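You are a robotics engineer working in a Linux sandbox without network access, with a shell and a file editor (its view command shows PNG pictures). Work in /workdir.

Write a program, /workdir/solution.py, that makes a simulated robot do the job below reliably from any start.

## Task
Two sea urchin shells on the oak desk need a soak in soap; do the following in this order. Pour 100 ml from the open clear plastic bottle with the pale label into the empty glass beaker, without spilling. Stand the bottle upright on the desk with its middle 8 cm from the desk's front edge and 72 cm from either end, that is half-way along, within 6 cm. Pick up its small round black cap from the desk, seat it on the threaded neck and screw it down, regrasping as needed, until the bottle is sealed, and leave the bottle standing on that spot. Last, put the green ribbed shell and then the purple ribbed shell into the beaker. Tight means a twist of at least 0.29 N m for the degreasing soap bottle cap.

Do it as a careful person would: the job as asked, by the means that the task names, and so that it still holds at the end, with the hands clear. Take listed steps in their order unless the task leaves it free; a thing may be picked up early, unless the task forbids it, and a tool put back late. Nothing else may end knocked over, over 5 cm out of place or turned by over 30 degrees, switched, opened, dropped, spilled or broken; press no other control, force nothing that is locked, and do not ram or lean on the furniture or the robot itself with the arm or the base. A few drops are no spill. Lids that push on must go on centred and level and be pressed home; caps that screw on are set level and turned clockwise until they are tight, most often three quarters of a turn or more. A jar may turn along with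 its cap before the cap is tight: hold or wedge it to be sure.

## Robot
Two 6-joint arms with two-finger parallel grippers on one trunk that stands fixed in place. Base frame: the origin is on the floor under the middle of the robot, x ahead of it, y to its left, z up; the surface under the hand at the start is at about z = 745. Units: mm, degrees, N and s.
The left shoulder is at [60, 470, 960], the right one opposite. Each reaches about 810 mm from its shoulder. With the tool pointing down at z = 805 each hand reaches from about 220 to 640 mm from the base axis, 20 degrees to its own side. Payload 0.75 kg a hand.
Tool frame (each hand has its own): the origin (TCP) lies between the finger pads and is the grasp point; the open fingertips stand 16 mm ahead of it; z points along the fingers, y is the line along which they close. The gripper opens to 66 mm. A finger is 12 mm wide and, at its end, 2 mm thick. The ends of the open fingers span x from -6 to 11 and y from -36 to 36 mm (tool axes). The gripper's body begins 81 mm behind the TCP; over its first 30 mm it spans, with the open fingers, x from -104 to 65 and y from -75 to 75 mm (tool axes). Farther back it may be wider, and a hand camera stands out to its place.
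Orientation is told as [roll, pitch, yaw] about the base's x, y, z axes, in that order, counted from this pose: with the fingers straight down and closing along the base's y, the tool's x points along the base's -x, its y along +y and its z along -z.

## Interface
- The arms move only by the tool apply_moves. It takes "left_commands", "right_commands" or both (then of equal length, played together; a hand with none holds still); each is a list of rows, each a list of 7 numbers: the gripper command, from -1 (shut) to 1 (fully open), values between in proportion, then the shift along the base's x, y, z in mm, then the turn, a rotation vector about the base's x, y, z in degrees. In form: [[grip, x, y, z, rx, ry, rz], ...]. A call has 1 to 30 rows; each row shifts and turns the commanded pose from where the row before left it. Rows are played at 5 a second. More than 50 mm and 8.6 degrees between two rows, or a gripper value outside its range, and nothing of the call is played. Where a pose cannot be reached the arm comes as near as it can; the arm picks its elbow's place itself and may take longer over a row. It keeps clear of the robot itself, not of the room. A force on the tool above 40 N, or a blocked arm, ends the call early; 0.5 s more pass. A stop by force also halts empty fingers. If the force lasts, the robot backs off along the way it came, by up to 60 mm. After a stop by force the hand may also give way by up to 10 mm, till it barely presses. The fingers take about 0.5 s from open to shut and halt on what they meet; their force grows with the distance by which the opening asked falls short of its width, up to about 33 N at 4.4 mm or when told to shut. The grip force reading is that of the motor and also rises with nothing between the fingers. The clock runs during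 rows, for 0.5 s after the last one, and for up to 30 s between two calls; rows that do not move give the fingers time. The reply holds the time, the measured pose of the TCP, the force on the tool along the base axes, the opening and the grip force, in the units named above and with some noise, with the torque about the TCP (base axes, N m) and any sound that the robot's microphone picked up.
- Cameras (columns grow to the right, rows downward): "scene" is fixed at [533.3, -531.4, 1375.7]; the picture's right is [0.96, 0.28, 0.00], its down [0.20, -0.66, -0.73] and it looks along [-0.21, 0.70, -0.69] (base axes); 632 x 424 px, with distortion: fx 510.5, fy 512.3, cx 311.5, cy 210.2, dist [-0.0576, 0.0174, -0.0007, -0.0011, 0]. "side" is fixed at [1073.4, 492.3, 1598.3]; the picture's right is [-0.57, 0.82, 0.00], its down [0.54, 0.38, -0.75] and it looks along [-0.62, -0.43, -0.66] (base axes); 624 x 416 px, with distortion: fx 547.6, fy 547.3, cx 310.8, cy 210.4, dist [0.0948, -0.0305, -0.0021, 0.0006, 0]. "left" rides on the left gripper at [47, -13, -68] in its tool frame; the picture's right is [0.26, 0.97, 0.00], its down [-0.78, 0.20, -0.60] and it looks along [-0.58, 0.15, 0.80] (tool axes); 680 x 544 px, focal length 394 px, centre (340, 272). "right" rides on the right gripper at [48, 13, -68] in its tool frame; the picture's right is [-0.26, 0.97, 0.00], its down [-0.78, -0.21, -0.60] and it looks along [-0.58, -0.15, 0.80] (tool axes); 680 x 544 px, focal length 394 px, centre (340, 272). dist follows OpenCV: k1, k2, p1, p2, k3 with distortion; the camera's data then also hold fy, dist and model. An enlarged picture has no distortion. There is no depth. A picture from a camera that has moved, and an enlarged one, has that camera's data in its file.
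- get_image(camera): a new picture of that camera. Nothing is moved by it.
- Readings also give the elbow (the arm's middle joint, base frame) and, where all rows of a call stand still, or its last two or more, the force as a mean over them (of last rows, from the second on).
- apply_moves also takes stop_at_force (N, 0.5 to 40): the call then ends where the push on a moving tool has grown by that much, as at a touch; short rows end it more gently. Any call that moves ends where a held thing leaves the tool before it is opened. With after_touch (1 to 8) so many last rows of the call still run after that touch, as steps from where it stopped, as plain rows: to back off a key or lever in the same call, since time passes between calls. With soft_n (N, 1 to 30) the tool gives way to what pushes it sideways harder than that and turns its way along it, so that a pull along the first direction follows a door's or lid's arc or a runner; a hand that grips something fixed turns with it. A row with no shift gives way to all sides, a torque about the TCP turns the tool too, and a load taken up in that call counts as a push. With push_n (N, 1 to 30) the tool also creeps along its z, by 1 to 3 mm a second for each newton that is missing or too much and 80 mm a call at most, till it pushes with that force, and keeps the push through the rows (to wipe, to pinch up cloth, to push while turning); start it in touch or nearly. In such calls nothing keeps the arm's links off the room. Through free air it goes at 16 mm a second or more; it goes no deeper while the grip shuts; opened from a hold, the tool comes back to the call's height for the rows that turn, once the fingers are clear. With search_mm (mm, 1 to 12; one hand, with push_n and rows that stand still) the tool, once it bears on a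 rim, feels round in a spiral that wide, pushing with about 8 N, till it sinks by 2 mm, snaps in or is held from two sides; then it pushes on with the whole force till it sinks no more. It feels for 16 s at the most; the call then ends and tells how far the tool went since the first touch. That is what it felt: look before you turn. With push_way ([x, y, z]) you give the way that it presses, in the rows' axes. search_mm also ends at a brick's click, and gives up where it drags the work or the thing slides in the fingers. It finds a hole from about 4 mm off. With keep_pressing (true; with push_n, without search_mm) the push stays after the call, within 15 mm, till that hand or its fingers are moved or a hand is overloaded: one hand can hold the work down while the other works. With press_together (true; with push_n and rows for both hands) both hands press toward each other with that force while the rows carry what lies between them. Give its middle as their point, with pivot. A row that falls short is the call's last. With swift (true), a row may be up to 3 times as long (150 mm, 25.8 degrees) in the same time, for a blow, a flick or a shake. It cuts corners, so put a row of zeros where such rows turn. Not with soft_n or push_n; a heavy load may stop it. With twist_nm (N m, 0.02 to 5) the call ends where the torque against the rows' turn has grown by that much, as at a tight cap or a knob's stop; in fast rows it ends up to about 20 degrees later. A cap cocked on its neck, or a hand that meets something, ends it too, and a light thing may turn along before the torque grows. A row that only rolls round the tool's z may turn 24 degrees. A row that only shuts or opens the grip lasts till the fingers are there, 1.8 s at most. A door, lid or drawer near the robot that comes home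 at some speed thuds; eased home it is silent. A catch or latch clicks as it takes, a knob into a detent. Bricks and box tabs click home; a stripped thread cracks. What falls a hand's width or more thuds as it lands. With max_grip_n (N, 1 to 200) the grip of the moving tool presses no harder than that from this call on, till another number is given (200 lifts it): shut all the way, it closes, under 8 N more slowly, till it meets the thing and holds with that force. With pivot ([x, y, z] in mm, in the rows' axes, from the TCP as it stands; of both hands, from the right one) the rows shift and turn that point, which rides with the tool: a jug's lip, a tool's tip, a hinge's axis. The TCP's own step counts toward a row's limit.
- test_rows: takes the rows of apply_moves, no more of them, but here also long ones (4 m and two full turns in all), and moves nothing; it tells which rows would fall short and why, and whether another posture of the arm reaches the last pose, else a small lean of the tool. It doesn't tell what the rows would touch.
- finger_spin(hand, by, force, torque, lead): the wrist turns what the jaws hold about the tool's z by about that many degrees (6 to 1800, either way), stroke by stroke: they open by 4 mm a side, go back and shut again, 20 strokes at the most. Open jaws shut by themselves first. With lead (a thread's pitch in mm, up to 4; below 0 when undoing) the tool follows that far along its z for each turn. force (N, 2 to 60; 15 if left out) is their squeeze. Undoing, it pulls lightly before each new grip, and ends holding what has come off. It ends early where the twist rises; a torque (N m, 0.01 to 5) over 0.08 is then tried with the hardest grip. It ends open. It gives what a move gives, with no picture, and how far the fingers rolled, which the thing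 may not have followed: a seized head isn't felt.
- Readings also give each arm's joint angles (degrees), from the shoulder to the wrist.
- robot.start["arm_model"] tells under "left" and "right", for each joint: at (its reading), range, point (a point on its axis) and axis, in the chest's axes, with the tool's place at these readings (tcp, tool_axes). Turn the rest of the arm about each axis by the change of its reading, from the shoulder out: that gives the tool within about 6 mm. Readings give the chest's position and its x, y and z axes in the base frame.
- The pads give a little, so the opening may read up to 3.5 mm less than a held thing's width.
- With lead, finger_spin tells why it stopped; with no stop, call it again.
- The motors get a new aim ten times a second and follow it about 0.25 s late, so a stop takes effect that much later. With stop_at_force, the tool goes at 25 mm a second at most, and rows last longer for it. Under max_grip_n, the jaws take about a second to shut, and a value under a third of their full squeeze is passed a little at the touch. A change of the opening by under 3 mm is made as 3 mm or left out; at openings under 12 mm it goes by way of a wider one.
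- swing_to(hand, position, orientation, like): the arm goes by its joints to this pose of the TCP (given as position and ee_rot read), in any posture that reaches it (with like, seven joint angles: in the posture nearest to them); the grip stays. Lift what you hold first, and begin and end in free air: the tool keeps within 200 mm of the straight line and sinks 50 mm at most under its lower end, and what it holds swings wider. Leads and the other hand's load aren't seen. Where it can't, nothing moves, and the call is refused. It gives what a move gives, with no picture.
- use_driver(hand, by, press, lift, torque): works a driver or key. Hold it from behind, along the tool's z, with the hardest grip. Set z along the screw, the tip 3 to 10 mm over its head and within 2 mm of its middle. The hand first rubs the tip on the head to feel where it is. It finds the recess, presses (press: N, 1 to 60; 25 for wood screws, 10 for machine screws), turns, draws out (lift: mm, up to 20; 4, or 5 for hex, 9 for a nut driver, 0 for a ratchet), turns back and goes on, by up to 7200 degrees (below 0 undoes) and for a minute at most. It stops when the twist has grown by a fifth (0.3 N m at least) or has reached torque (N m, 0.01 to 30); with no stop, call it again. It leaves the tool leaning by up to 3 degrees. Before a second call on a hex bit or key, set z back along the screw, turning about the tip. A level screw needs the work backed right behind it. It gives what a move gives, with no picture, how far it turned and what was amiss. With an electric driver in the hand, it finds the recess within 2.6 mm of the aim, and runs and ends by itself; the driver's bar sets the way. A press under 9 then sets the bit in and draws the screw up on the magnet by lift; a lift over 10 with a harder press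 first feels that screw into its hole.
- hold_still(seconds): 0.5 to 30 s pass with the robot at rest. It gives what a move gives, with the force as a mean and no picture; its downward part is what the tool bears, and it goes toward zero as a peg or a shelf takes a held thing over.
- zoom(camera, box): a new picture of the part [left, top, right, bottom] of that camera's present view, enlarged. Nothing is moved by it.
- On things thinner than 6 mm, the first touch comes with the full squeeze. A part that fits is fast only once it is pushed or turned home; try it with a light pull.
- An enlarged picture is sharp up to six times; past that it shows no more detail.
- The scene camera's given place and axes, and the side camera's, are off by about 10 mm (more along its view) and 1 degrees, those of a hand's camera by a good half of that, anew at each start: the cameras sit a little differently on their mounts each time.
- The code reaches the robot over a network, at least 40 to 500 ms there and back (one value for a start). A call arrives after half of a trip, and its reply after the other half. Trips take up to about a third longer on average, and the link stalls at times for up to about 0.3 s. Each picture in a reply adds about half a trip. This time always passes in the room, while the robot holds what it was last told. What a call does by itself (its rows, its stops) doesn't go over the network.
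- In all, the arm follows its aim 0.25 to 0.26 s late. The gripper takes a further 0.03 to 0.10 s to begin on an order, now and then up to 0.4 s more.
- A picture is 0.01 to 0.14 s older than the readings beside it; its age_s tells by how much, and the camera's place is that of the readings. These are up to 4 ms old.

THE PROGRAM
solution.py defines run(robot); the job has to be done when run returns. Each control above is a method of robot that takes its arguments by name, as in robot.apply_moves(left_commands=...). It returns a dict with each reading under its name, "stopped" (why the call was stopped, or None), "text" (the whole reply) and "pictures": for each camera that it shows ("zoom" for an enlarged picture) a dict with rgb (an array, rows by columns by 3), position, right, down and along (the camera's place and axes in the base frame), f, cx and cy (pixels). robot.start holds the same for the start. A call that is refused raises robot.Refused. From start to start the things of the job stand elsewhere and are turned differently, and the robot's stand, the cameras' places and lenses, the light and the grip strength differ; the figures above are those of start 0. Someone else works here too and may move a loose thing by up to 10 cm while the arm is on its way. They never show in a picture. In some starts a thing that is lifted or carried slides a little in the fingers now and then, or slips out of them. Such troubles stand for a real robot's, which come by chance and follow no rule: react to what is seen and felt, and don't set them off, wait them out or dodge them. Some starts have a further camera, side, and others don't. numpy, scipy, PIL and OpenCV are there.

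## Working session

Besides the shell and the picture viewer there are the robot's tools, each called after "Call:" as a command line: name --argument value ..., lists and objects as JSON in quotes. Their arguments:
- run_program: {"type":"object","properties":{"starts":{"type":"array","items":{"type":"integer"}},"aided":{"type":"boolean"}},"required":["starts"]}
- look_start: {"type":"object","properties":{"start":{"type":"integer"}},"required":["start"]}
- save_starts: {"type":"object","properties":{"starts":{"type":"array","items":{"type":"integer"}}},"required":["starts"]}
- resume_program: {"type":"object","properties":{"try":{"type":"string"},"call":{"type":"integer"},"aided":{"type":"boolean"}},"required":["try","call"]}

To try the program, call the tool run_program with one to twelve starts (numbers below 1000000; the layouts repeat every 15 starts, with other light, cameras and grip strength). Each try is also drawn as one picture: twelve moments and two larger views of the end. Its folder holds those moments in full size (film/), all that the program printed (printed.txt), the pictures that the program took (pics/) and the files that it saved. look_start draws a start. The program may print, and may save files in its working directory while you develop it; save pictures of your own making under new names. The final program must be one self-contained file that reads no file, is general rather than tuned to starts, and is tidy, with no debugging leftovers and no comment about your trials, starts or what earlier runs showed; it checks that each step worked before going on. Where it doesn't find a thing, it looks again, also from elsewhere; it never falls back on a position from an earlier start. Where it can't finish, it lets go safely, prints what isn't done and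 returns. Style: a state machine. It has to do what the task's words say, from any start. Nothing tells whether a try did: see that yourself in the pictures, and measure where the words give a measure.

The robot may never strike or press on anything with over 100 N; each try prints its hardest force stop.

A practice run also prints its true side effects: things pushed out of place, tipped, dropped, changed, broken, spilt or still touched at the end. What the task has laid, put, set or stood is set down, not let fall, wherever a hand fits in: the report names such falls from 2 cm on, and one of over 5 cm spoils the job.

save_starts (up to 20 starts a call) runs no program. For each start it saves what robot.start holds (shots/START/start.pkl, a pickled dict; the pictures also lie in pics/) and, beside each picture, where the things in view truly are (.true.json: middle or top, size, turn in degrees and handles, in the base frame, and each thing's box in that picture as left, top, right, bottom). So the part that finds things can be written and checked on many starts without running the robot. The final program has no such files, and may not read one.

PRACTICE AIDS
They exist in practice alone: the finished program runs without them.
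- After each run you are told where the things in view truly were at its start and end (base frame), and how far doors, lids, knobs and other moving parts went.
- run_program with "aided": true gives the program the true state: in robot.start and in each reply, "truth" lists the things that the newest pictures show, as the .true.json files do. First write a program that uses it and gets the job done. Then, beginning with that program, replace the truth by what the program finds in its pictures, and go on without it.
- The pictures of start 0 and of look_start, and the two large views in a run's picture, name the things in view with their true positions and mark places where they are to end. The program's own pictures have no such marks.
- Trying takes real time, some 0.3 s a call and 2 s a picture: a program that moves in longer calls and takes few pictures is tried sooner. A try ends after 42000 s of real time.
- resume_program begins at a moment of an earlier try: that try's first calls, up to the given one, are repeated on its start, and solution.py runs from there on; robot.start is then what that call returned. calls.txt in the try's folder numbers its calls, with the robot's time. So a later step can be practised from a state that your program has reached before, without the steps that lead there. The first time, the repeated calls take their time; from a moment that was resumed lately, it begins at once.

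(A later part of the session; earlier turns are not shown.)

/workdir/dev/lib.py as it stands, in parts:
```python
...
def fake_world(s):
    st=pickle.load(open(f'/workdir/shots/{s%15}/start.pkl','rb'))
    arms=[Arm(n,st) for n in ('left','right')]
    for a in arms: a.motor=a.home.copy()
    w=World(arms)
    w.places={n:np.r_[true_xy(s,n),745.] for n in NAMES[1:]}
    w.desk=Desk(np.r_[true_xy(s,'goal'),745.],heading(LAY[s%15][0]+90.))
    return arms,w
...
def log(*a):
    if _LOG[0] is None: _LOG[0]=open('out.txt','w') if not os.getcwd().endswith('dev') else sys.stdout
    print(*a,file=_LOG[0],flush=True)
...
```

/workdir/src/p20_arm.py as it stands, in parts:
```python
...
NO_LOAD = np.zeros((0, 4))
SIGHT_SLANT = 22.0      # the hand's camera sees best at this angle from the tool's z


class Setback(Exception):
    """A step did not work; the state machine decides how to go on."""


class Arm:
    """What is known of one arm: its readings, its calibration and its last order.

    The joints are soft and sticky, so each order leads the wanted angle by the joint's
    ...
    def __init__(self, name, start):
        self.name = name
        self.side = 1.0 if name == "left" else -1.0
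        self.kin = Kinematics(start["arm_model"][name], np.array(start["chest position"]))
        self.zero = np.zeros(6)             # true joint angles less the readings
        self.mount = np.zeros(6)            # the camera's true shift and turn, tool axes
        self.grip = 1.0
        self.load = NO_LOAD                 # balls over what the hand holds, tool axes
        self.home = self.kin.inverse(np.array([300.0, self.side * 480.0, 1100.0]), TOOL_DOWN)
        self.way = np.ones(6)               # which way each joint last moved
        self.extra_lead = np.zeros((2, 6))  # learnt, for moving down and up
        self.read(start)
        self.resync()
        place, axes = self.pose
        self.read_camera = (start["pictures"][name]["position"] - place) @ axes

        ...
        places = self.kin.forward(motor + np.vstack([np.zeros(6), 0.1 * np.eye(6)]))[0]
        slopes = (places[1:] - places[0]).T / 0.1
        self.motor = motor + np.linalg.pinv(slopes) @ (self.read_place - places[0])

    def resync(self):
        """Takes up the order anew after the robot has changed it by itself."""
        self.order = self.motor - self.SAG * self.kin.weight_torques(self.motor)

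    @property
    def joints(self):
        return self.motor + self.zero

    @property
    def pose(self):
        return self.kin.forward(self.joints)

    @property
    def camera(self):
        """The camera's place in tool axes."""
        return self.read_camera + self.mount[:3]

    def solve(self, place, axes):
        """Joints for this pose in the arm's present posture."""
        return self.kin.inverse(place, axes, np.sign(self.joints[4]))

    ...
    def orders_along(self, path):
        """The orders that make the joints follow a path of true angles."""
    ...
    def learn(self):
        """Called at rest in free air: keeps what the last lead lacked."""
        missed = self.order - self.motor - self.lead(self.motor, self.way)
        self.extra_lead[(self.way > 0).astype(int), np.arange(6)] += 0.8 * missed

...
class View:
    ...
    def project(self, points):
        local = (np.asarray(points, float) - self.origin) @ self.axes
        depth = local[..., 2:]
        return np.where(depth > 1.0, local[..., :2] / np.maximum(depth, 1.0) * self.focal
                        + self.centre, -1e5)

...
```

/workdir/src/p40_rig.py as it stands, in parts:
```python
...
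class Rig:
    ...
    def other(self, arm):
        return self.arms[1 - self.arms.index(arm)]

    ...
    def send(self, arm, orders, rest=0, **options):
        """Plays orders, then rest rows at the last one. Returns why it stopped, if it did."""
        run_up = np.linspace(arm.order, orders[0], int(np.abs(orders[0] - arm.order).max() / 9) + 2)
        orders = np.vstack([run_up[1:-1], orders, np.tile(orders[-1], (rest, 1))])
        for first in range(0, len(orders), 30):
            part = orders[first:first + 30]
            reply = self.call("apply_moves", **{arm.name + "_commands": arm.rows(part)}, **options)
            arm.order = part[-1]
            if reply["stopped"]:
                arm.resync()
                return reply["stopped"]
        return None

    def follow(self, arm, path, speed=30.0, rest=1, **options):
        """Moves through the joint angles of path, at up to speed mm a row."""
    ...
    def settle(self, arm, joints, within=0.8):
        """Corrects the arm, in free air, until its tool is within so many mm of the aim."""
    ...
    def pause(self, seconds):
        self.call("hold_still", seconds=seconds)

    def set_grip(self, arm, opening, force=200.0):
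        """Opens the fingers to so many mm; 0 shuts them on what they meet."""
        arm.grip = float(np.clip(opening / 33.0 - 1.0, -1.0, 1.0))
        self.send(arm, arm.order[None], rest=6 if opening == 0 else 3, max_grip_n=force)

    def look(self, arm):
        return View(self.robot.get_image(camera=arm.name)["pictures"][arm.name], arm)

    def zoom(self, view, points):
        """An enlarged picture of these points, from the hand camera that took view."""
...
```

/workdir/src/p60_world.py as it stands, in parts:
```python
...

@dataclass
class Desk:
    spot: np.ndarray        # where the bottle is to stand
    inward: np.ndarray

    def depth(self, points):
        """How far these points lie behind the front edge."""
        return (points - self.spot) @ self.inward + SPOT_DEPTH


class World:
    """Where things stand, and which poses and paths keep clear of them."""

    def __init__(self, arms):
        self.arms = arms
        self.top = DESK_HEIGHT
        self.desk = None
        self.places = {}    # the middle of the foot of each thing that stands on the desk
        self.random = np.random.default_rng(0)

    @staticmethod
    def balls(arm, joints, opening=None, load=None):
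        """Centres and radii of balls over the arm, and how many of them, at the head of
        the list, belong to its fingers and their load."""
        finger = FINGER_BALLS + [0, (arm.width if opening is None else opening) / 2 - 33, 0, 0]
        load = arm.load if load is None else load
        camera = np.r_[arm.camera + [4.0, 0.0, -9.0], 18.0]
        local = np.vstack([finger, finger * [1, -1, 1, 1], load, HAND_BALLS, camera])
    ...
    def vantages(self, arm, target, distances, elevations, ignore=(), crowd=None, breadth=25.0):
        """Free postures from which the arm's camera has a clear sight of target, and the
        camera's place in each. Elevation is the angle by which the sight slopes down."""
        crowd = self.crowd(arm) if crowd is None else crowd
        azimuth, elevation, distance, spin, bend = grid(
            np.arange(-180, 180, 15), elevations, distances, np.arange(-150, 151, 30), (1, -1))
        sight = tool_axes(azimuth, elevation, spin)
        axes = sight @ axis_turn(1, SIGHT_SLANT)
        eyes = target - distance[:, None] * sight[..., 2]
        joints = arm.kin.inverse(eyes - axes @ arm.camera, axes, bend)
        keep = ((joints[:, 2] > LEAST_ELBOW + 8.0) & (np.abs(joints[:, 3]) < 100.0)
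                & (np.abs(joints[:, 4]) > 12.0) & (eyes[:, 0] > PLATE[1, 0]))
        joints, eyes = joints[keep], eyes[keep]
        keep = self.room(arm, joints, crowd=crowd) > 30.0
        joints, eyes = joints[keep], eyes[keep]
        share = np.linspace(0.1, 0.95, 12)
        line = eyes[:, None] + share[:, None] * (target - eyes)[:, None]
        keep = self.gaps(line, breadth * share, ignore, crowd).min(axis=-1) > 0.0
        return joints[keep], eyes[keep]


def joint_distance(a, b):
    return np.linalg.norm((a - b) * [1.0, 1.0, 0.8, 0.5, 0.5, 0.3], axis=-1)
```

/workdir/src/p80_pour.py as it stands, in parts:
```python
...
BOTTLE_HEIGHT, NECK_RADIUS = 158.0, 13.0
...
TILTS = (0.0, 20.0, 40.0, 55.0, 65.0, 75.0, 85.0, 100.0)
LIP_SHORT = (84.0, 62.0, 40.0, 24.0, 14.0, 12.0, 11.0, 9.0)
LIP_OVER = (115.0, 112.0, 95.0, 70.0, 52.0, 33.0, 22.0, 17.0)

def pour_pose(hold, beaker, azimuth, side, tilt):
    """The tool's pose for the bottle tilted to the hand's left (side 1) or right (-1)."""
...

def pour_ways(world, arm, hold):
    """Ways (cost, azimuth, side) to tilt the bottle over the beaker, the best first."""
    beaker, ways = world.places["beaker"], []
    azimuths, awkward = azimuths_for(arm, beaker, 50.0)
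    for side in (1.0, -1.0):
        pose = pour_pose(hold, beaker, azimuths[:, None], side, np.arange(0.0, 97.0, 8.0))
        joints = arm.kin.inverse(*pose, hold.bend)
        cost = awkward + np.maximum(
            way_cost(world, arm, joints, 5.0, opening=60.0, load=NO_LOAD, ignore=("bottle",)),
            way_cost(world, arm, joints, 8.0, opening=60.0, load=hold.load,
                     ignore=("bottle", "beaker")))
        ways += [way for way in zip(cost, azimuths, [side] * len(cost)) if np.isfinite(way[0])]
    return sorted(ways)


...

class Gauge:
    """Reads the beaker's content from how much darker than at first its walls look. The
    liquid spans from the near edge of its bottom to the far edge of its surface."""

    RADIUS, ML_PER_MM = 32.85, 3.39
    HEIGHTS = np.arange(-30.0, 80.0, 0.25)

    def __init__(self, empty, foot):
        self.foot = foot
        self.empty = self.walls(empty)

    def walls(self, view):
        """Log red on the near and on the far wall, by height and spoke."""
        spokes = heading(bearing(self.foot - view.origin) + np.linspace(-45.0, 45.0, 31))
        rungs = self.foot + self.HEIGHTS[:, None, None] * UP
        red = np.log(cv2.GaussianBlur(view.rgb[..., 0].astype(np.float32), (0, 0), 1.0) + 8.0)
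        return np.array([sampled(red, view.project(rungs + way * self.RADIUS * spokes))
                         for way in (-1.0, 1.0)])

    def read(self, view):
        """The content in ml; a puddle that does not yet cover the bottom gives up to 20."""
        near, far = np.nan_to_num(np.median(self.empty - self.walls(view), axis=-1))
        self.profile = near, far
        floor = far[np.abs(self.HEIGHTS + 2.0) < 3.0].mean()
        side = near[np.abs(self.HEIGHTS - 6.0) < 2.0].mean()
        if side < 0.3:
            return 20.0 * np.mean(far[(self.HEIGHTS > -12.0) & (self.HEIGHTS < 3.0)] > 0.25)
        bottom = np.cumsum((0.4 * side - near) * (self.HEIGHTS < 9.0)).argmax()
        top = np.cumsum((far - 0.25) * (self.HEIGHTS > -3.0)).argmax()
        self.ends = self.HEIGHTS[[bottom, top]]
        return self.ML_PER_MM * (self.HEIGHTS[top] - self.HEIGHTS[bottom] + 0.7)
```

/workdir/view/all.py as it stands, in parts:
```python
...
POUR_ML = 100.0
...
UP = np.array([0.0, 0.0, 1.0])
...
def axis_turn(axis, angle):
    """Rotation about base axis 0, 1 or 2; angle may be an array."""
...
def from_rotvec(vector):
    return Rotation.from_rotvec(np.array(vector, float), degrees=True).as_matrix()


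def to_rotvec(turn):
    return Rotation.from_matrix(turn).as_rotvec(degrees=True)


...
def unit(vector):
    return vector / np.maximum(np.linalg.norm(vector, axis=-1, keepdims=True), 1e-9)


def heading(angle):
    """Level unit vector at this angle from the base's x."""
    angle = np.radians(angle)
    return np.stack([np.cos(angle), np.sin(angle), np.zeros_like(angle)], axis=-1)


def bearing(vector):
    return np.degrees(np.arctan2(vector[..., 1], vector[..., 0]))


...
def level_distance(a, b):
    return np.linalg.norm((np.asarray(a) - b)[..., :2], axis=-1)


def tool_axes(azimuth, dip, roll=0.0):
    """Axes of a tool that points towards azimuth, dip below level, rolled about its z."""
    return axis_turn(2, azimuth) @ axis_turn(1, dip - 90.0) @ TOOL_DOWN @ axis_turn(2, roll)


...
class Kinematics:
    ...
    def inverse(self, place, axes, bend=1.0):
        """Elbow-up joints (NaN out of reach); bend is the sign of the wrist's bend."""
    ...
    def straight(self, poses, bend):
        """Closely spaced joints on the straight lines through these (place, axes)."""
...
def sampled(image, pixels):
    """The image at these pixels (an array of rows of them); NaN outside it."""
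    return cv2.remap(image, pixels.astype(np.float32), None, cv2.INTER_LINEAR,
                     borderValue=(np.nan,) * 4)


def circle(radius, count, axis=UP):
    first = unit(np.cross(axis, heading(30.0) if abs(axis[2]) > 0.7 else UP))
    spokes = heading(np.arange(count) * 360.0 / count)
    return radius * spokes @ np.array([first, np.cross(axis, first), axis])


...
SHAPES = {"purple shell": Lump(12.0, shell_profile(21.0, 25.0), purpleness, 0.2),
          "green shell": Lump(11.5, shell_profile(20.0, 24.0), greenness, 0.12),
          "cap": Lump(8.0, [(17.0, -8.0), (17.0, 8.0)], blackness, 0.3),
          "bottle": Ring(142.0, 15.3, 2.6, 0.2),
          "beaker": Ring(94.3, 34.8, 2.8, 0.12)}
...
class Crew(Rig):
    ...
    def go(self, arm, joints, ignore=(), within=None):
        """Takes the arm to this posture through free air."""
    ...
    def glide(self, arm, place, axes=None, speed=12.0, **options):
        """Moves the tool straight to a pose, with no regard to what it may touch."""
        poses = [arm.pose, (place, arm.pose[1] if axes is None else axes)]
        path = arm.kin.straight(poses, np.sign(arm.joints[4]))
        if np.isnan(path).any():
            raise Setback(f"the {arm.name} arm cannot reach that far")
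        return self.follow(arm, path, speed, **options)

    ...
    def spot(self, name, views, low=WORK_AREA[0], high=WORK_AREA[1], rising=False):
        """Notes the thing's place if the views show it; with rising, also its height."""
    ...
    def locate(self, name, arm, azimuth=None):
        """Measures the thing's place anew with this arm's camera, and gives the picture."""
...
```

```bash
cd /workdir; python - <<'E'
def sub(p,a,b,n=1):
    s=open(p).read(); assert s.count(a)>=1,(p,a); open(p,'w').write(s.replace(a,b) if n==0 else s.replace(a,b,n))
p='src/p20_arm.py'
sub(p,'SIGHT_SLANT = 22.0      # the hand\'s camera sees best at this angle from the tool\'s z\n','BEST_SIGHT = np.array([18.0, 0.0, 16.0])    # the hand\'s camera looks past this, tool axes\n')
sub(p,'''how to go on."""
''','''how to go on."""


class Slip(Setback):
    """A held thing has left the fingers."""
''')
sub(p,"        self.load = NO_LOAD                 # balls over what the hand holds, tool axes\n","        self.hold = None                    # how a held thing sits in the fingers\n")
sub(p,'''    @property
    def camera(self):''','''    @property
    def load(self):
        """Balls over what the hand holds, tool axes."""
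        return self.hold.load if self.hold else NO_LOAD

    @property
    def camera(self):''')
p='src/p60_world.py'
sub(p,'''        axes = sight @ axis_turn(1, SIGHT_SLANT)
''','''        aside = np.cross(unit(BEST_SIGHT - arm.camera), UP)
        axes = sight @ from_rotvec(unit(aside) * np.degrees(np.arcsin(np.linalg.norm(aside))))
''')
p='src/p40_rig.py'
sub(p,'''                arm.resync()
                return reply["stopped"]
''','''                arm.resync()
                if "left the tool" in reply["stopped"]:
                    raise Slip(f"the {arm.name} hand lost what it held")
                return reply["stopped"]
''')
E
cat > src/p75_hold.py <<'E'


# ---------------------------------------------------------------------------
# Ways to hold things
# ---------------------------------------------------------------------------

# Balls (height, radius) along the axis of each thing that is carried.
CARRIED = {"bottle": [(20, 32), (50, 32), (80, 32), (104, 30), (128, 21), (148, 18)],
           "cap": [(8, 18)], "green shell": [(12, 20)], "purple shell": [(12, 21)]}
# The squeeze for each thing, and the least and the most that the opening then reads.
GRIPS = {"bottle": (200.0, 46.0, 61.5), "cap": (14.0, 27.0, 37.0),
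         "green shell": (6.0, 33.0, 45.0), "purple shell": (6.0, 35.0, 47.0)}
FULL_OPENING = 66.0
APPROACH = 65.0             # the last, straight part of the way to a thing
LIFT = 32.0                 # things are carried this far over the desk where they can be


@dataclass
class Hold:
    """How a thing sits in the fingers."""
    name: str
    upright: np.ndarray     # the tool's axes when it stands upright, at azimuth 0
    foot: np.ndarray        # the middle of its foot, tool axes
    bend: float             # the posture of the wrist

    @classmethod
    def planned(cls, name, dip, height, gripped_at, bend):
        """The thing's axis, at this height, passes through gripped_at (tool axes)."""
        upright = tool_axes(0.0, dip)
        return cls(name, upright, np.array(gripped_at) - height * (UP @ upright), bend)

    @property
    def axis(self):
        return UP @ self.upright

    @property
    def load(self):
        return np.array([np.r_[self.foot + z * self.axis, r] for z, r in CARRIED[self.name]])

    def pose(self, foot, azimuth):
        """The tool's pose that stands the thing's foot there."""
        axes = axis_turn(2, azimuth) @ self.upright
        return foot - axes @ self.foot, axes

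    def point(self, pose, height=0.0):
        """Where the thing's axis is at this height, for this pose of the tool."""
        return pose[0] + pose[1] @ (self.foot + height * self.axis)

    def azimuth(self, axes):
        return bearing((axes @ self.upright.T)[..., 0])


def fingertip_holds(name):
    """Holds of a low thing from above, each with a cost that grows with the hand's slant."""
    return [(Hold.planned(name, dip, SHAPES[name].height, (2.0, 0.0, 11.0), bend),
             ((90.0 - dip) / 14.0) ** 2)
            for dip in (90.0, 82.0, 74.0, 66.0, 58.0, 52.0) for bend in (1.0, -1.0)]


def azimuths_for(arm, place, spread=60.0):
    """Directions in which the hand may point at this place, and how awkward each is."""
    offsets = np.arange(-spread, spread + 1.0, 5.0)
    return bearing(place - arm.kin.shoulder) + offsets, (offsets / 25.0) ** 2


def way_cost(world, arm, joints, least=6.0, **options):
    """How poor each way (a row of postures) is; infinite if it is blocked or jerky."""
    room = world.room(arm, joints, low=True, **options).min(axis=-1)
    smooth = np.abs(np.diff(joints, axis=-2)).max(axis=(-1, -2)) < 40.0
    stretch = ((62.0 - joints[..., 2].min(axis=-1)).clip(0.0) / 7.0) ** 2
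    limp = (15.0 - np.abs(joints[..., 4]).min(axis=-1)).clip(0.0) / 2.0
    cost = ((30.0 - room).clip(0.0) / 6.0) ** 2 + stretch + limp
    return np.where(smooth & (room > least), cost, np.inf)


def approaches(world, arm, hold, foot, **options):
    """Azimuths from which the open hand can reach the thing along its z, and their costs."""
    azimuths, cost = azimuths_for(arm, foot)
    place, axes = hold.pose(foot, azimuths[:, None])
    joints = arm.kin.inverse(place - np.linspace(0.0, APPROACH, 4)[:, None] * axes[..., 2], axes,
                             hold.bend)
    return azimuths, cost + way_cost(world, arm, joints, opening=FULL_OPENING, load=NO_LOAD,
                                     ignore=(hold.name,), **options)


@dataclass
class Grasp:
    cost: float
    arm: Arm
    hold: Hold
    azimuth: float


def grasp_at(world, arm, hold, foot, extra=0.0, **options):
    """The best way for this arm to have this hold on a thing that stands at foot."""
    azimuths, costs = approaches(world, arm, hold, foot, **options)
    return Grasp(costs.min() + extra, arm, hold, azimuths[costs.argmin()])


def cheapest(ways, what):
    best = min(ways, key=lambda way: way.cost, default=None)
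    if best is None or not np.isfinite(best.cost):
        raise Setback(f"there is no way to {what}")
    return best


def carrying_path(world, arm, place, axes):
    """Postures that take the held thing, upright and as low as it can go, to this pose of
    the tool: up, across or round what is in the way, and down."""
    (start, start_axes), hold = arm.pose, arm.hold
    crowd = world.crowd(arm)
    halfway = from_rotvec(to_rotvec(axes @ start_axes.T) / 2.0) @ start_axes
    aside = np.cross(UP, unit((place - start) * [1, 1, 0]))
    lowest = max(start[2], place[2], world.top + LIFT - (axes @ hold.foot)[2])
    best, best_cost = None, np.inf
    for rise, detour in itertools.product((0, 20, 45, 75, 110, 150), (0, 50, -50, 100, -100, 160, -160)):
        if 0.1 * rise + 0.01 * abs(detour) < best_cost:
            via = (start + place) / 2.0 + detour * aside
            level = [(np.r_[point[:2], lowest + rise], turn)
                     for point, turn in ((start, start_axes), (via, halfway), (place, axes))]
            path = arm.kin.straight([(start, start_axes), *level, (place, axes)], hold.bend)
            room = world.room(arm, path, low=True, crowd=crowd)
            wanted = min(room[0], room[-1], 22.0) - 2.0
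            cost = 0.1 * rise + 0.01 * abs(detour) + max(wanted - room.min(), 0.0)
            if (room.min() > max(min(wanted, 8.0), -50.0) and cost < best_cost
                    and np.abs(np.diff(path, axis=0)).max() < 20.0):
                best, best_cost = path, cost
    if best is None:
        raise Setback(f"there is no free way for the {hold.name}")
    return best
E
cat > src/p78_handle.py <<'E'


# ---------------------------------------------------------------------------
# Picking up and setting down
# ---------------------------------------------------------------------------

class Handler(Crew):

    def confirm(self, name, views, rising=False):
        """Checks that the views show the thing where it is noted, and notes it anew."""
        foot = self.world.places[name]
        if (not self.spot(name, views, foot[:2] - 25.0, foot[:2] + 25.0, rising)
                or level_distance(self.world.places[name], foot) > 15.0):
            raise Setback(f"the {name} is no longer where it was")

    def grasp(self, way):
        """Measures the thing's place, reaches for it and shuts the fingers on it."""
        arm, hold, places = way.arm, way.hold, self.world.places
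        planned = places[hold.name]
        self.set_grip(arm, FULL_OPENING)
        afar = self.locate(hold.name, arm)
        if level_distance(places[hold.name], planned) > 20.0:
            raise Setback(f"the {hold.name} has been moved")
        place, axes = hold.pose(places[hold.name], way.azimuth)
        self.go(arm, arm.kin.inverse(place - APPROACH * axes[:, 2], axes, hold.bend), within=2.0)
        near = self.look(arm)
        self.confirm(hold.name, [near])
        if unit(near.origin - place) @ unit(afar.origin - place) < 0.9:
            self.confirm(hold.name, [afar, near], rising=True)
        place, axes = hold.pose(places[hold.name], way.azimuth)
        self.ease(arm, place - (45.0 if hold.name == "bottle" else 12.0) * axes[:, 2], axes)
        self.ease(arm, place, axes)
        self.squeeze(arm, hold.name)
        arm.hold = hold
        del places[hold.name]

    def ease(self, arm, place, axes, within=1.0):
        """Glides slowly to a pose in free air and settles there."""
        self.glide(arm, place, axes, speed=8.0, rest=2)
        self.settle(arm, arm.solve(place, axes), within)

    def squeeze(self, arm, name, force=None):
        usual, least, most = GRIPS[name]
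        self.set_grip(arm, 0.0, force or usual)
        log("squeeze", name, arm.width, self.reply[arm.name + "_gripper_force"])
        if not least < arm.width < most:
            raise Setback(f"the fingers did not close on the {name}")

    def check_hold(self, arm):
        if arm.width < GRIPS[arm.hold.name][1]:
            raise Slip(f"the {arm.name} hand lost the {arm.hold.name}")

    def lift(self, arm, height=LIFT):
        self.glide(arm, arm.pose[0] + height * UP, rest=3)
        arm.learn()
        self.check_hold(arm)

    def carry(self, arm, place, axes, within=1.5):
        path = carrying_path(self.world, arm, place, axes)
        self.follow(arm, path, speed=20.0, rest=3)
        self.settle(arm, path[-1], within)
        self.check_hold(arm)

    def set_down(self, arm, foot, azimuth):
        """Stands the held thing on the desk and lets go of it."""
        place, axes = arm.hold.pose(foot, azimuth)
        self.carry(arm, place + 15.0 * UP, axes)
        self.glide(arm, place - 3.0 * UP, axes, speed=4.0, rest=2)
        self.let_go(arm)

    def let_go(self, arm):
        """Opens the fingers on a thing that stands on the desk and draws the hand back."""
        self.world.places[arm.hold.name] = np.r_[arm.hold.point(arm.pose)[:2], self.world.top]
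        arm.hold = None
        self.set_grip(arm, FULL_OPENING)
        self.draw_back(arm)

    def draw_back(self, arm, distance=APPROACH):
        place, axes = arm.pose
        self.glide(arm, place - distance * axes[:, 2], rest=2)
E
python - <<'E'
p='/workdir/src/p80_pour.py'; s=open(p).read()
i=s.index("def pour_ways"); j=s.index("class Gauge")
s=s[:i]+'''@dataclass
class PourWay:
    cost: float
    azimuth: float
    side: float


def pour_ways(world, arm, hold, start):
    """Ways to tilt the bottle, brought from start, over the beaker; the best come first."""
    beaker, ways = world.places["beaker"], []
    azimuths, awkward = azimuths_for(arm, beaker, 50.0)
    for side in (1.0, -1.0):
        places, axes = pour_pose(hold, beaker, azimuths[:, None], side, np.arange(0.0, 105.0, 8.0))
        joints = arm.kin.inverse(places, axes, hold.bend)
        cost = awkward + 0.02 * level_distance(places[:, 0], start) + np.maximum(
            way_cost(world, arm, joints, 5.0, opening=58.0, load=NO_LOAD, ignore=("bottle",)),
            way_cost(world, arm, joints, 8.0, opening=58.0, load=hold.load,
                     ignore=("bottle", "beaker")))
        ways += [PourWay(*way, side) for way in zip(cost, azimuths) if np.isfinite(way[0])]
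    return sorted(ways, key=lambda way: way.cost)


def pouring_holds():
    return [Hold.planned("bottle", dip, 75.0, (0.0, 0.0, -7.0), -1.0) for dip in (16.0, 23.0)]


'''+s[j:]
s=s.replace("LIP_OVER = (115.0, 112.0, 95.0,","LIP_OVER = (98.0, 98.0, 89.0,")
s=s.replace("LIP_SHORT = (84.0, 62.0, 40.0,","LIP_SHORT = (88.0, 66.0, 42.0,")
i=s.index("class Gauge")
s=s[:i]+'''class Gauge:
    """Reads the beaker's content from where its walls look unlike those of the empty one.
    The liquid spans from the near edge of its bottom to the far edge of its surface."""

    RADIUS, ML_PER_MM = 32.85, 3.39
    MENISCUS = 0.5                  # the visible span falls short of the depth by this
    HEIGHTS = np.arange(-36.0, 80.0, 0.25)

    def __init__(self, empty, foot):
        self.foot = foot
        self.empty = self.walls(empty)

    def walls(self, view):
        """Log colours on the near and on the far wall, by height and spoke."""
        spokes = heading(bearing(self.foot - view.origin) + np.linspace(-45.0, 45.0, 31))
        rungs = self.foot + self.HEIGHTS[:, None, None] * UP
        logs = np.log(cv2.GaussianBlur(view.rgb.astype(np.float32), (0, 0), 1.2) + 8.0)
        return np.array([sampled(logs, view.project(rungs + way * self.RADIUS * spokes))
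                         for way in (-1.0, 1.0)])

    def between(self, low, high):
        return (self.HEIGHTS > low) & (self.HEIGHTS < high)

    @property
    def backdrop(self):
        """How bright it is behind the place where the surface's far edge will be."""
        return np.exp(np.nanmedian(self.empty[1, self.between(22.0, 40.0), :, 0], axis=1)).min()

    def read(self, view):
        """The content in ml; a puddle that does not yet cover the bottom gives up to 20."""
        change = np.nan_to_num(self.empty - self.walls(view))
        change -= np.median(change[1, self.between(55.0, 80.0)], axis=(0, 1))
        near, far = np.median(np.abs(change).max(axis=-1), axis=-1)
        self.profile = near, far
        side = near[self.between(5.0, 9.0)].mean()
        if side < 0.35:
            return 20.0 * np.mean(far[self.between(-12.0, 3.0)] > 0.28)
        bottom = np.cumsum((0.45 * side - near) * self.between(-8.0, 9.0)).argmax()
        top = np.cumsum((np.minimum(far, 0.7) - 0.28) * self.between(-3.0, 80.0)).argmax()
        return self.ML_PER_MM * (self.HEIGHTS[top] - self.HEIGHTS[bottom] + self.MENISCUS)


class Pouring:
    """One pour, watched by the other hand's camera.

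    The soap clings in the neck until the bottle is tipped some degrees past the tilt at
    which it stops running. So the bottle is tipped slowly until the first gush comes;
    for the rest it is tipped briefly too far and left at the tilt that gives the amount."""

    FIRST_TILT, LAST_TILT = 68.0, 104.0
    ML_PER_DEGREE = 10.0
    CLING = 7.5                     # degrees from where it stops to where it starts anew
    CLOSE_ENOUGH = 7.0

    def __init__(self, crew, arm, way):
        self.crew, self.arm, self.way = crew, arm, way
        self.watcher = crew.other(arm)
        self.beaker = crew.world.places["beaker"]
        self.tilt = 0.0
        self.overview = None

    def pose(self, tilt):
        return pour_pose(self.arm.hold, self.beaker, self.way.azimuth, self.way.side, tilt)

    def joints(self, tilts):
        return self.arm.kin.inverse(*self.pose(tilts), self.arm.hold.bend)

    def vantages(self):
        """The watcher's postures, the best first: near, low, and with oak behind the beaker."""
        world, target = self.crew.world, self.beaker + 30.0 * UP
        crowd = world.balls(self.arm, self.joints(np.arange(0.0, 105.0, 13.0)))
        joints, eyes = world.vantages(self.watcher, target, (230, 280, 340, 400, 470),
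                                      (15, 20, 26, 33), ("beaker",), crowd, breadth=34.0)
        sights = unit(target - eyes)
        cost = (np.abs(np.degrees(np.arcsin(-sights[:, 2])) - 20.0)
                + 0.06 * np.linalg.norm(target - eyes, axis=1)
                + 25.0 * (sights @ world.desk.inward).clip(0.0)
                + 0.04 * joint_distance(joints, self.watcher.joints))
        return joints[np.argsort(cost)], sights[np.argsort(cost)]

    def picture(self):
        corners = np.vstack([circle(42.0, 12) + self.beaker + z * UP for z in (-5.0, 90.0)])
        return self.crew.zoom(self.overview, corners)

    def post_watcher(self):
        """Takes the watcher to where it has a good sight of the beaker's lower half."""
        joints, sights = self.vantages()
        tried = []
        for posture, sight in zip(joints, sights):
            if len(tried) < 3 and all(sight @ other < 0.96 for other in tried):
                tried.append(sight)
                self.crew.go(self.watcher, posture, within=3.0)
                self.overview = self.crew.look(self.watcher)
                backdrop = Gauge(self.picture(), self.beaker).backdrop
                log("backdrop", backdrop)
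                if backdrop > 45.0:
                    return
        if self.overview is None:
            raise Setback("there is no place from which to watch the beaker")

    def swing(self, tilt):
        count = int(abs(tilt - self.tilt) / 4.0) + 2
        path = self.joints(np.linspace(self.tilt, tilt, count)[1:])
        self.crew.follow(self.arm, path, speed=20.0, rest=3)
        self.tilt = tilt

    def tip(self, *tilts):
        """Plays one row for each tilt."""
        stopped = self.crew.send(self.arm, self.arm.orders_along(self.joints(np.array(tilts))))
        if stopped:
            raise Setback(f"the pouring arm was stopped: {stopped}")
        self.tilt = tilts[-1]

    def steady_content(self, gauge, before):
        """The beaker's content once nothing more is running."""
        content = gauge.read(self.picture())
        while content > before + 2.0:
            self.crew.pause(1.0)
            before, content = content, gauge.read(self.picture())
            log("  running", round(before), round(content))
        return content

    def run(self):
        """Pours, sets the bottle upright again, and gives the amount in the beaker."""
        self.swing(self.FIRST_TILT)
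        self.crew.settle(self.arm, self.joints(self.tilt), 1.0)
        gauge, content = Gauge(self.picture(), self.beaker), 0.0
        self.gauge = gauge
        while content < 24.0 and self.tilt < self.LAST_TILT:
            self.tip(self.tilt + 1.0, self.tilt + 1.0)
            content = self.steady_content(gauge, content)
        log("first gush", self.tilt, content)
        stops_at, cling = self.tilt, self.CLING
        while content < POUR_ML - self.CLOSE_ENOUGH and stops_at + cling < self.LAST_TILT + 6.0:
            lacking = POUR_ML - content
            rest, peak = stops_at + lacking / self.ML_PER_DEGREE, stops_at + cling
            dwell = [max(peak, rest)] * int(np.clip(lacking / 12.0, 1, 3))
            self.tip((self.tilt + peak) / 2.0, *dwell, (peak + rest) / 2.0, rest, rest)
            before, content = content, self.steady_content(gauge, content)
            log("tip", rest, peak, len(dwell), content)
            if content > before + 3.0:
                stops_at, cling = rest, self.CLING
            else:
                cling += 1.0
        self.swing(0.0)
        return content
'''
open(p,'w').write(s)
E
cat > src/p85_cap.py <<'E'


# ---------------------------------------------------------------------------
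# Capping
# ---------------------------------------------------------------------------

def steadying_holds():
    """Level holds of the standing bottle, which leave room over its neck."""
    return [Hold.planned("bottle", dip, height, (0.0, 0.0, -2.0), -1.0)
            for dip, height in ((9.0, 82.0), (15.0, 74.0))]


@dataclass
class CapWay:
    cost: float
    steadying: Grasp        # of the bottle, by the other hand
    hold: Hold              # of the cap
    stroke: np.ndarray      # the azimuths through which the hand turns the cap


def strokes(world, arm, hold, top, crowd):
    """The best stroke (cost, azimuths) by which this hold turns a cap on the bottle."""
    azimuths = bearing(top - arm.kin.shoulder) + np.arange(100.0, -101.0, -10.0)
    feet = top + np.array([-14.0, 10.0, 35.0])[:, None] * UP
    joints = arm.kin.inverse(*hold.pose(feet, azimuths[:, None]), hold.bend)
    costs = way_cost(world, arm, joints, opening=50.0, load=NO_LOAD, ignore=("bottle", "cap"),
                     crowd=crowd)
    ways = [(costs[first:first + count].max() + 60.0 / (count - 1), azimuths[first:first + count])
            for count in (6, 8, 10, 13) for first in range(len(azimuths) - count + 1)]
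    return min(ways, key=lambda way: way[0])


def cap_ways(world, foot):
    """Ways to steady the bottle that stands at foot with one hand and cap it with the other."""
    for holder, capper in itertools.permutations(world.arms):
        holds = [(hold, extra + grasp_at(world, capper, hold, world.places["cap"]).cost)
                 for hold, extra in fingertip_holds("cap")]
        holds = sorted((pair for pair in holds if np.isfinite(pair[1])), key=lambda pair: pair[1])
        for steady in steadying_holds():
            azimuths, costs = approaches(world, holder, steady, foot)
            for k in np.argsort(costs)[:9:4]:
                if np.isfinite(costs[k]):
                    joints = holder.kin.inverse(*steady.pose(foot, azimuths[k]), steady.bend)
                    crowd = world.balls(holder, joints, 56.0, NO_LOAD)
                    for hold, extra in holds[:5]:
                        cost, stroke = strokes(world, capper, hold, foot + BOTTLE_HEIGHT * UP, crowd)
                        yield CapWay(costs[k] + extra + cost,
                                     Grasp(costs[k], holder, steady, azimuths[k]), hold, stroke)
E
rm src/p85_work.py; cd dev; cat > t_plan.py <<'E'
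from lib import *
import time
for s in range(15):
    arms,w=fake_world(s); t=time.time(); out=[]
    for dx,dy in ((0,0),(-25,0),(-18,18),(-18,-18)):
        b=min(cap_ways(w,w.desk.spot+[dx,dy,0]),key=lambda x:x.cost,default=None)
        out.append('none' if b is None else 'c%.0f(h%.0f %s az%.0f) dip%.0f st%d'%(b.cost,b.steadying.cost,b.steadying.arm.name[0],b.steadying.azimuth,np.degrees(np.arcsin(-b.hold.upright[2,2])),np.ptp(b.stroke)))
    print(s,' | '.join(out),'%.1fs'%(time.time()-t))
E
python t_plan.py
```

```text
0 c25(h12 r az73) dip66 st70 | c23(h11 r az64) dip74 st90 | c23(h12 r az75) dip74 st90 | c24(h12 r az73) dip66 st70 0.3s
1 none | c20(h11 r az67) dip82 st70 | none | c18(h11 r az80) dip82 st90 0.2s
2 c34(h14 r az23) dip74 st90 | c22(h11 r az64) dip74 st90 | c22(h11 r az55) dip74 st90 | c28(h13 r az43) dip66 st70 0.2s
3 c21(h10 r az68) dip74 st90 | c20(h9 r az80) dip66 st90 | c21(h11 r az80) dip74 st90 | c20(h9 r az74) dip66 st90 0.2s
4 c24(h9 r az73) dip52 st89 | c24(h9 r az75) dip52 st90 | c25(h9 r az65) dip52 st90 | c24(h9 r az74) dip52 st90 0.3s
5 c18(h11 r az78) dip82 st90 | c18(h11 r az85) dip82 st90 | c18(h11 r az80) dip82 st90 | c18(h11 r az84) dip82 st90 0.3s
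6 c30(h11 r az59) dip58 st49 | c26(h11 r az71) dip58 st70 | c26(h11 r az61) dip66 st70 | c28(h11 r az69) dip58 st70 0.2s
7 none | c26(h11 r az67) dip58 st90 | none | c25(h11 r az80) dip58 st120 0.2s
8 c19(h11 r az78) dip82 st90 | c19(h11 r az85) dip82 st90 | c18(h11 r az80) dip82 st89 | c19(h11 r az84) dip82 st90 0.3s
9 c20(h9 r az70) dip74 st70 | c19(h11 r az71) dip74 st90 | c19(h11 r az71) dip74 st90 | c19(h11 r az70) dip74 st90 0.3s
10 c21(h10 r az68) dip82 st70 | c19(h11 r az80) dip82 st90 | c20(h11 r az80) dip82 st90 | c19(h11 r az79) dip82 st90 0.2s
11 c25(h8 l az-80) dip58 st120 | c24(h8 l az-82) dip58 st120 | c24(h6 l az-75) dip58 st90 | c24(h6 l az-77) dip58 st90 0.5s
12 c29(h11 r az69) dip58 st70 | c26(h11 r az71) dip58 st70 | c25(h10 r az61) dip66 st70 | c28(h11 r az69) dip58 st70 0.2s
13 c20(h11 r az72) dip82 st89 | c20(h11 r az79) dip82 st90 | c20(h11 r az79) dip82 st90 | c20(h11 r az78) dip82 st90 0.3s
14 c19(h10 r az68) dip82 st70 | c18(h10 r az80) dip82 st89 | c18(h11 r az80) dip82 st90 | c18(h10 r az79) dip82 st90 0.2s
```

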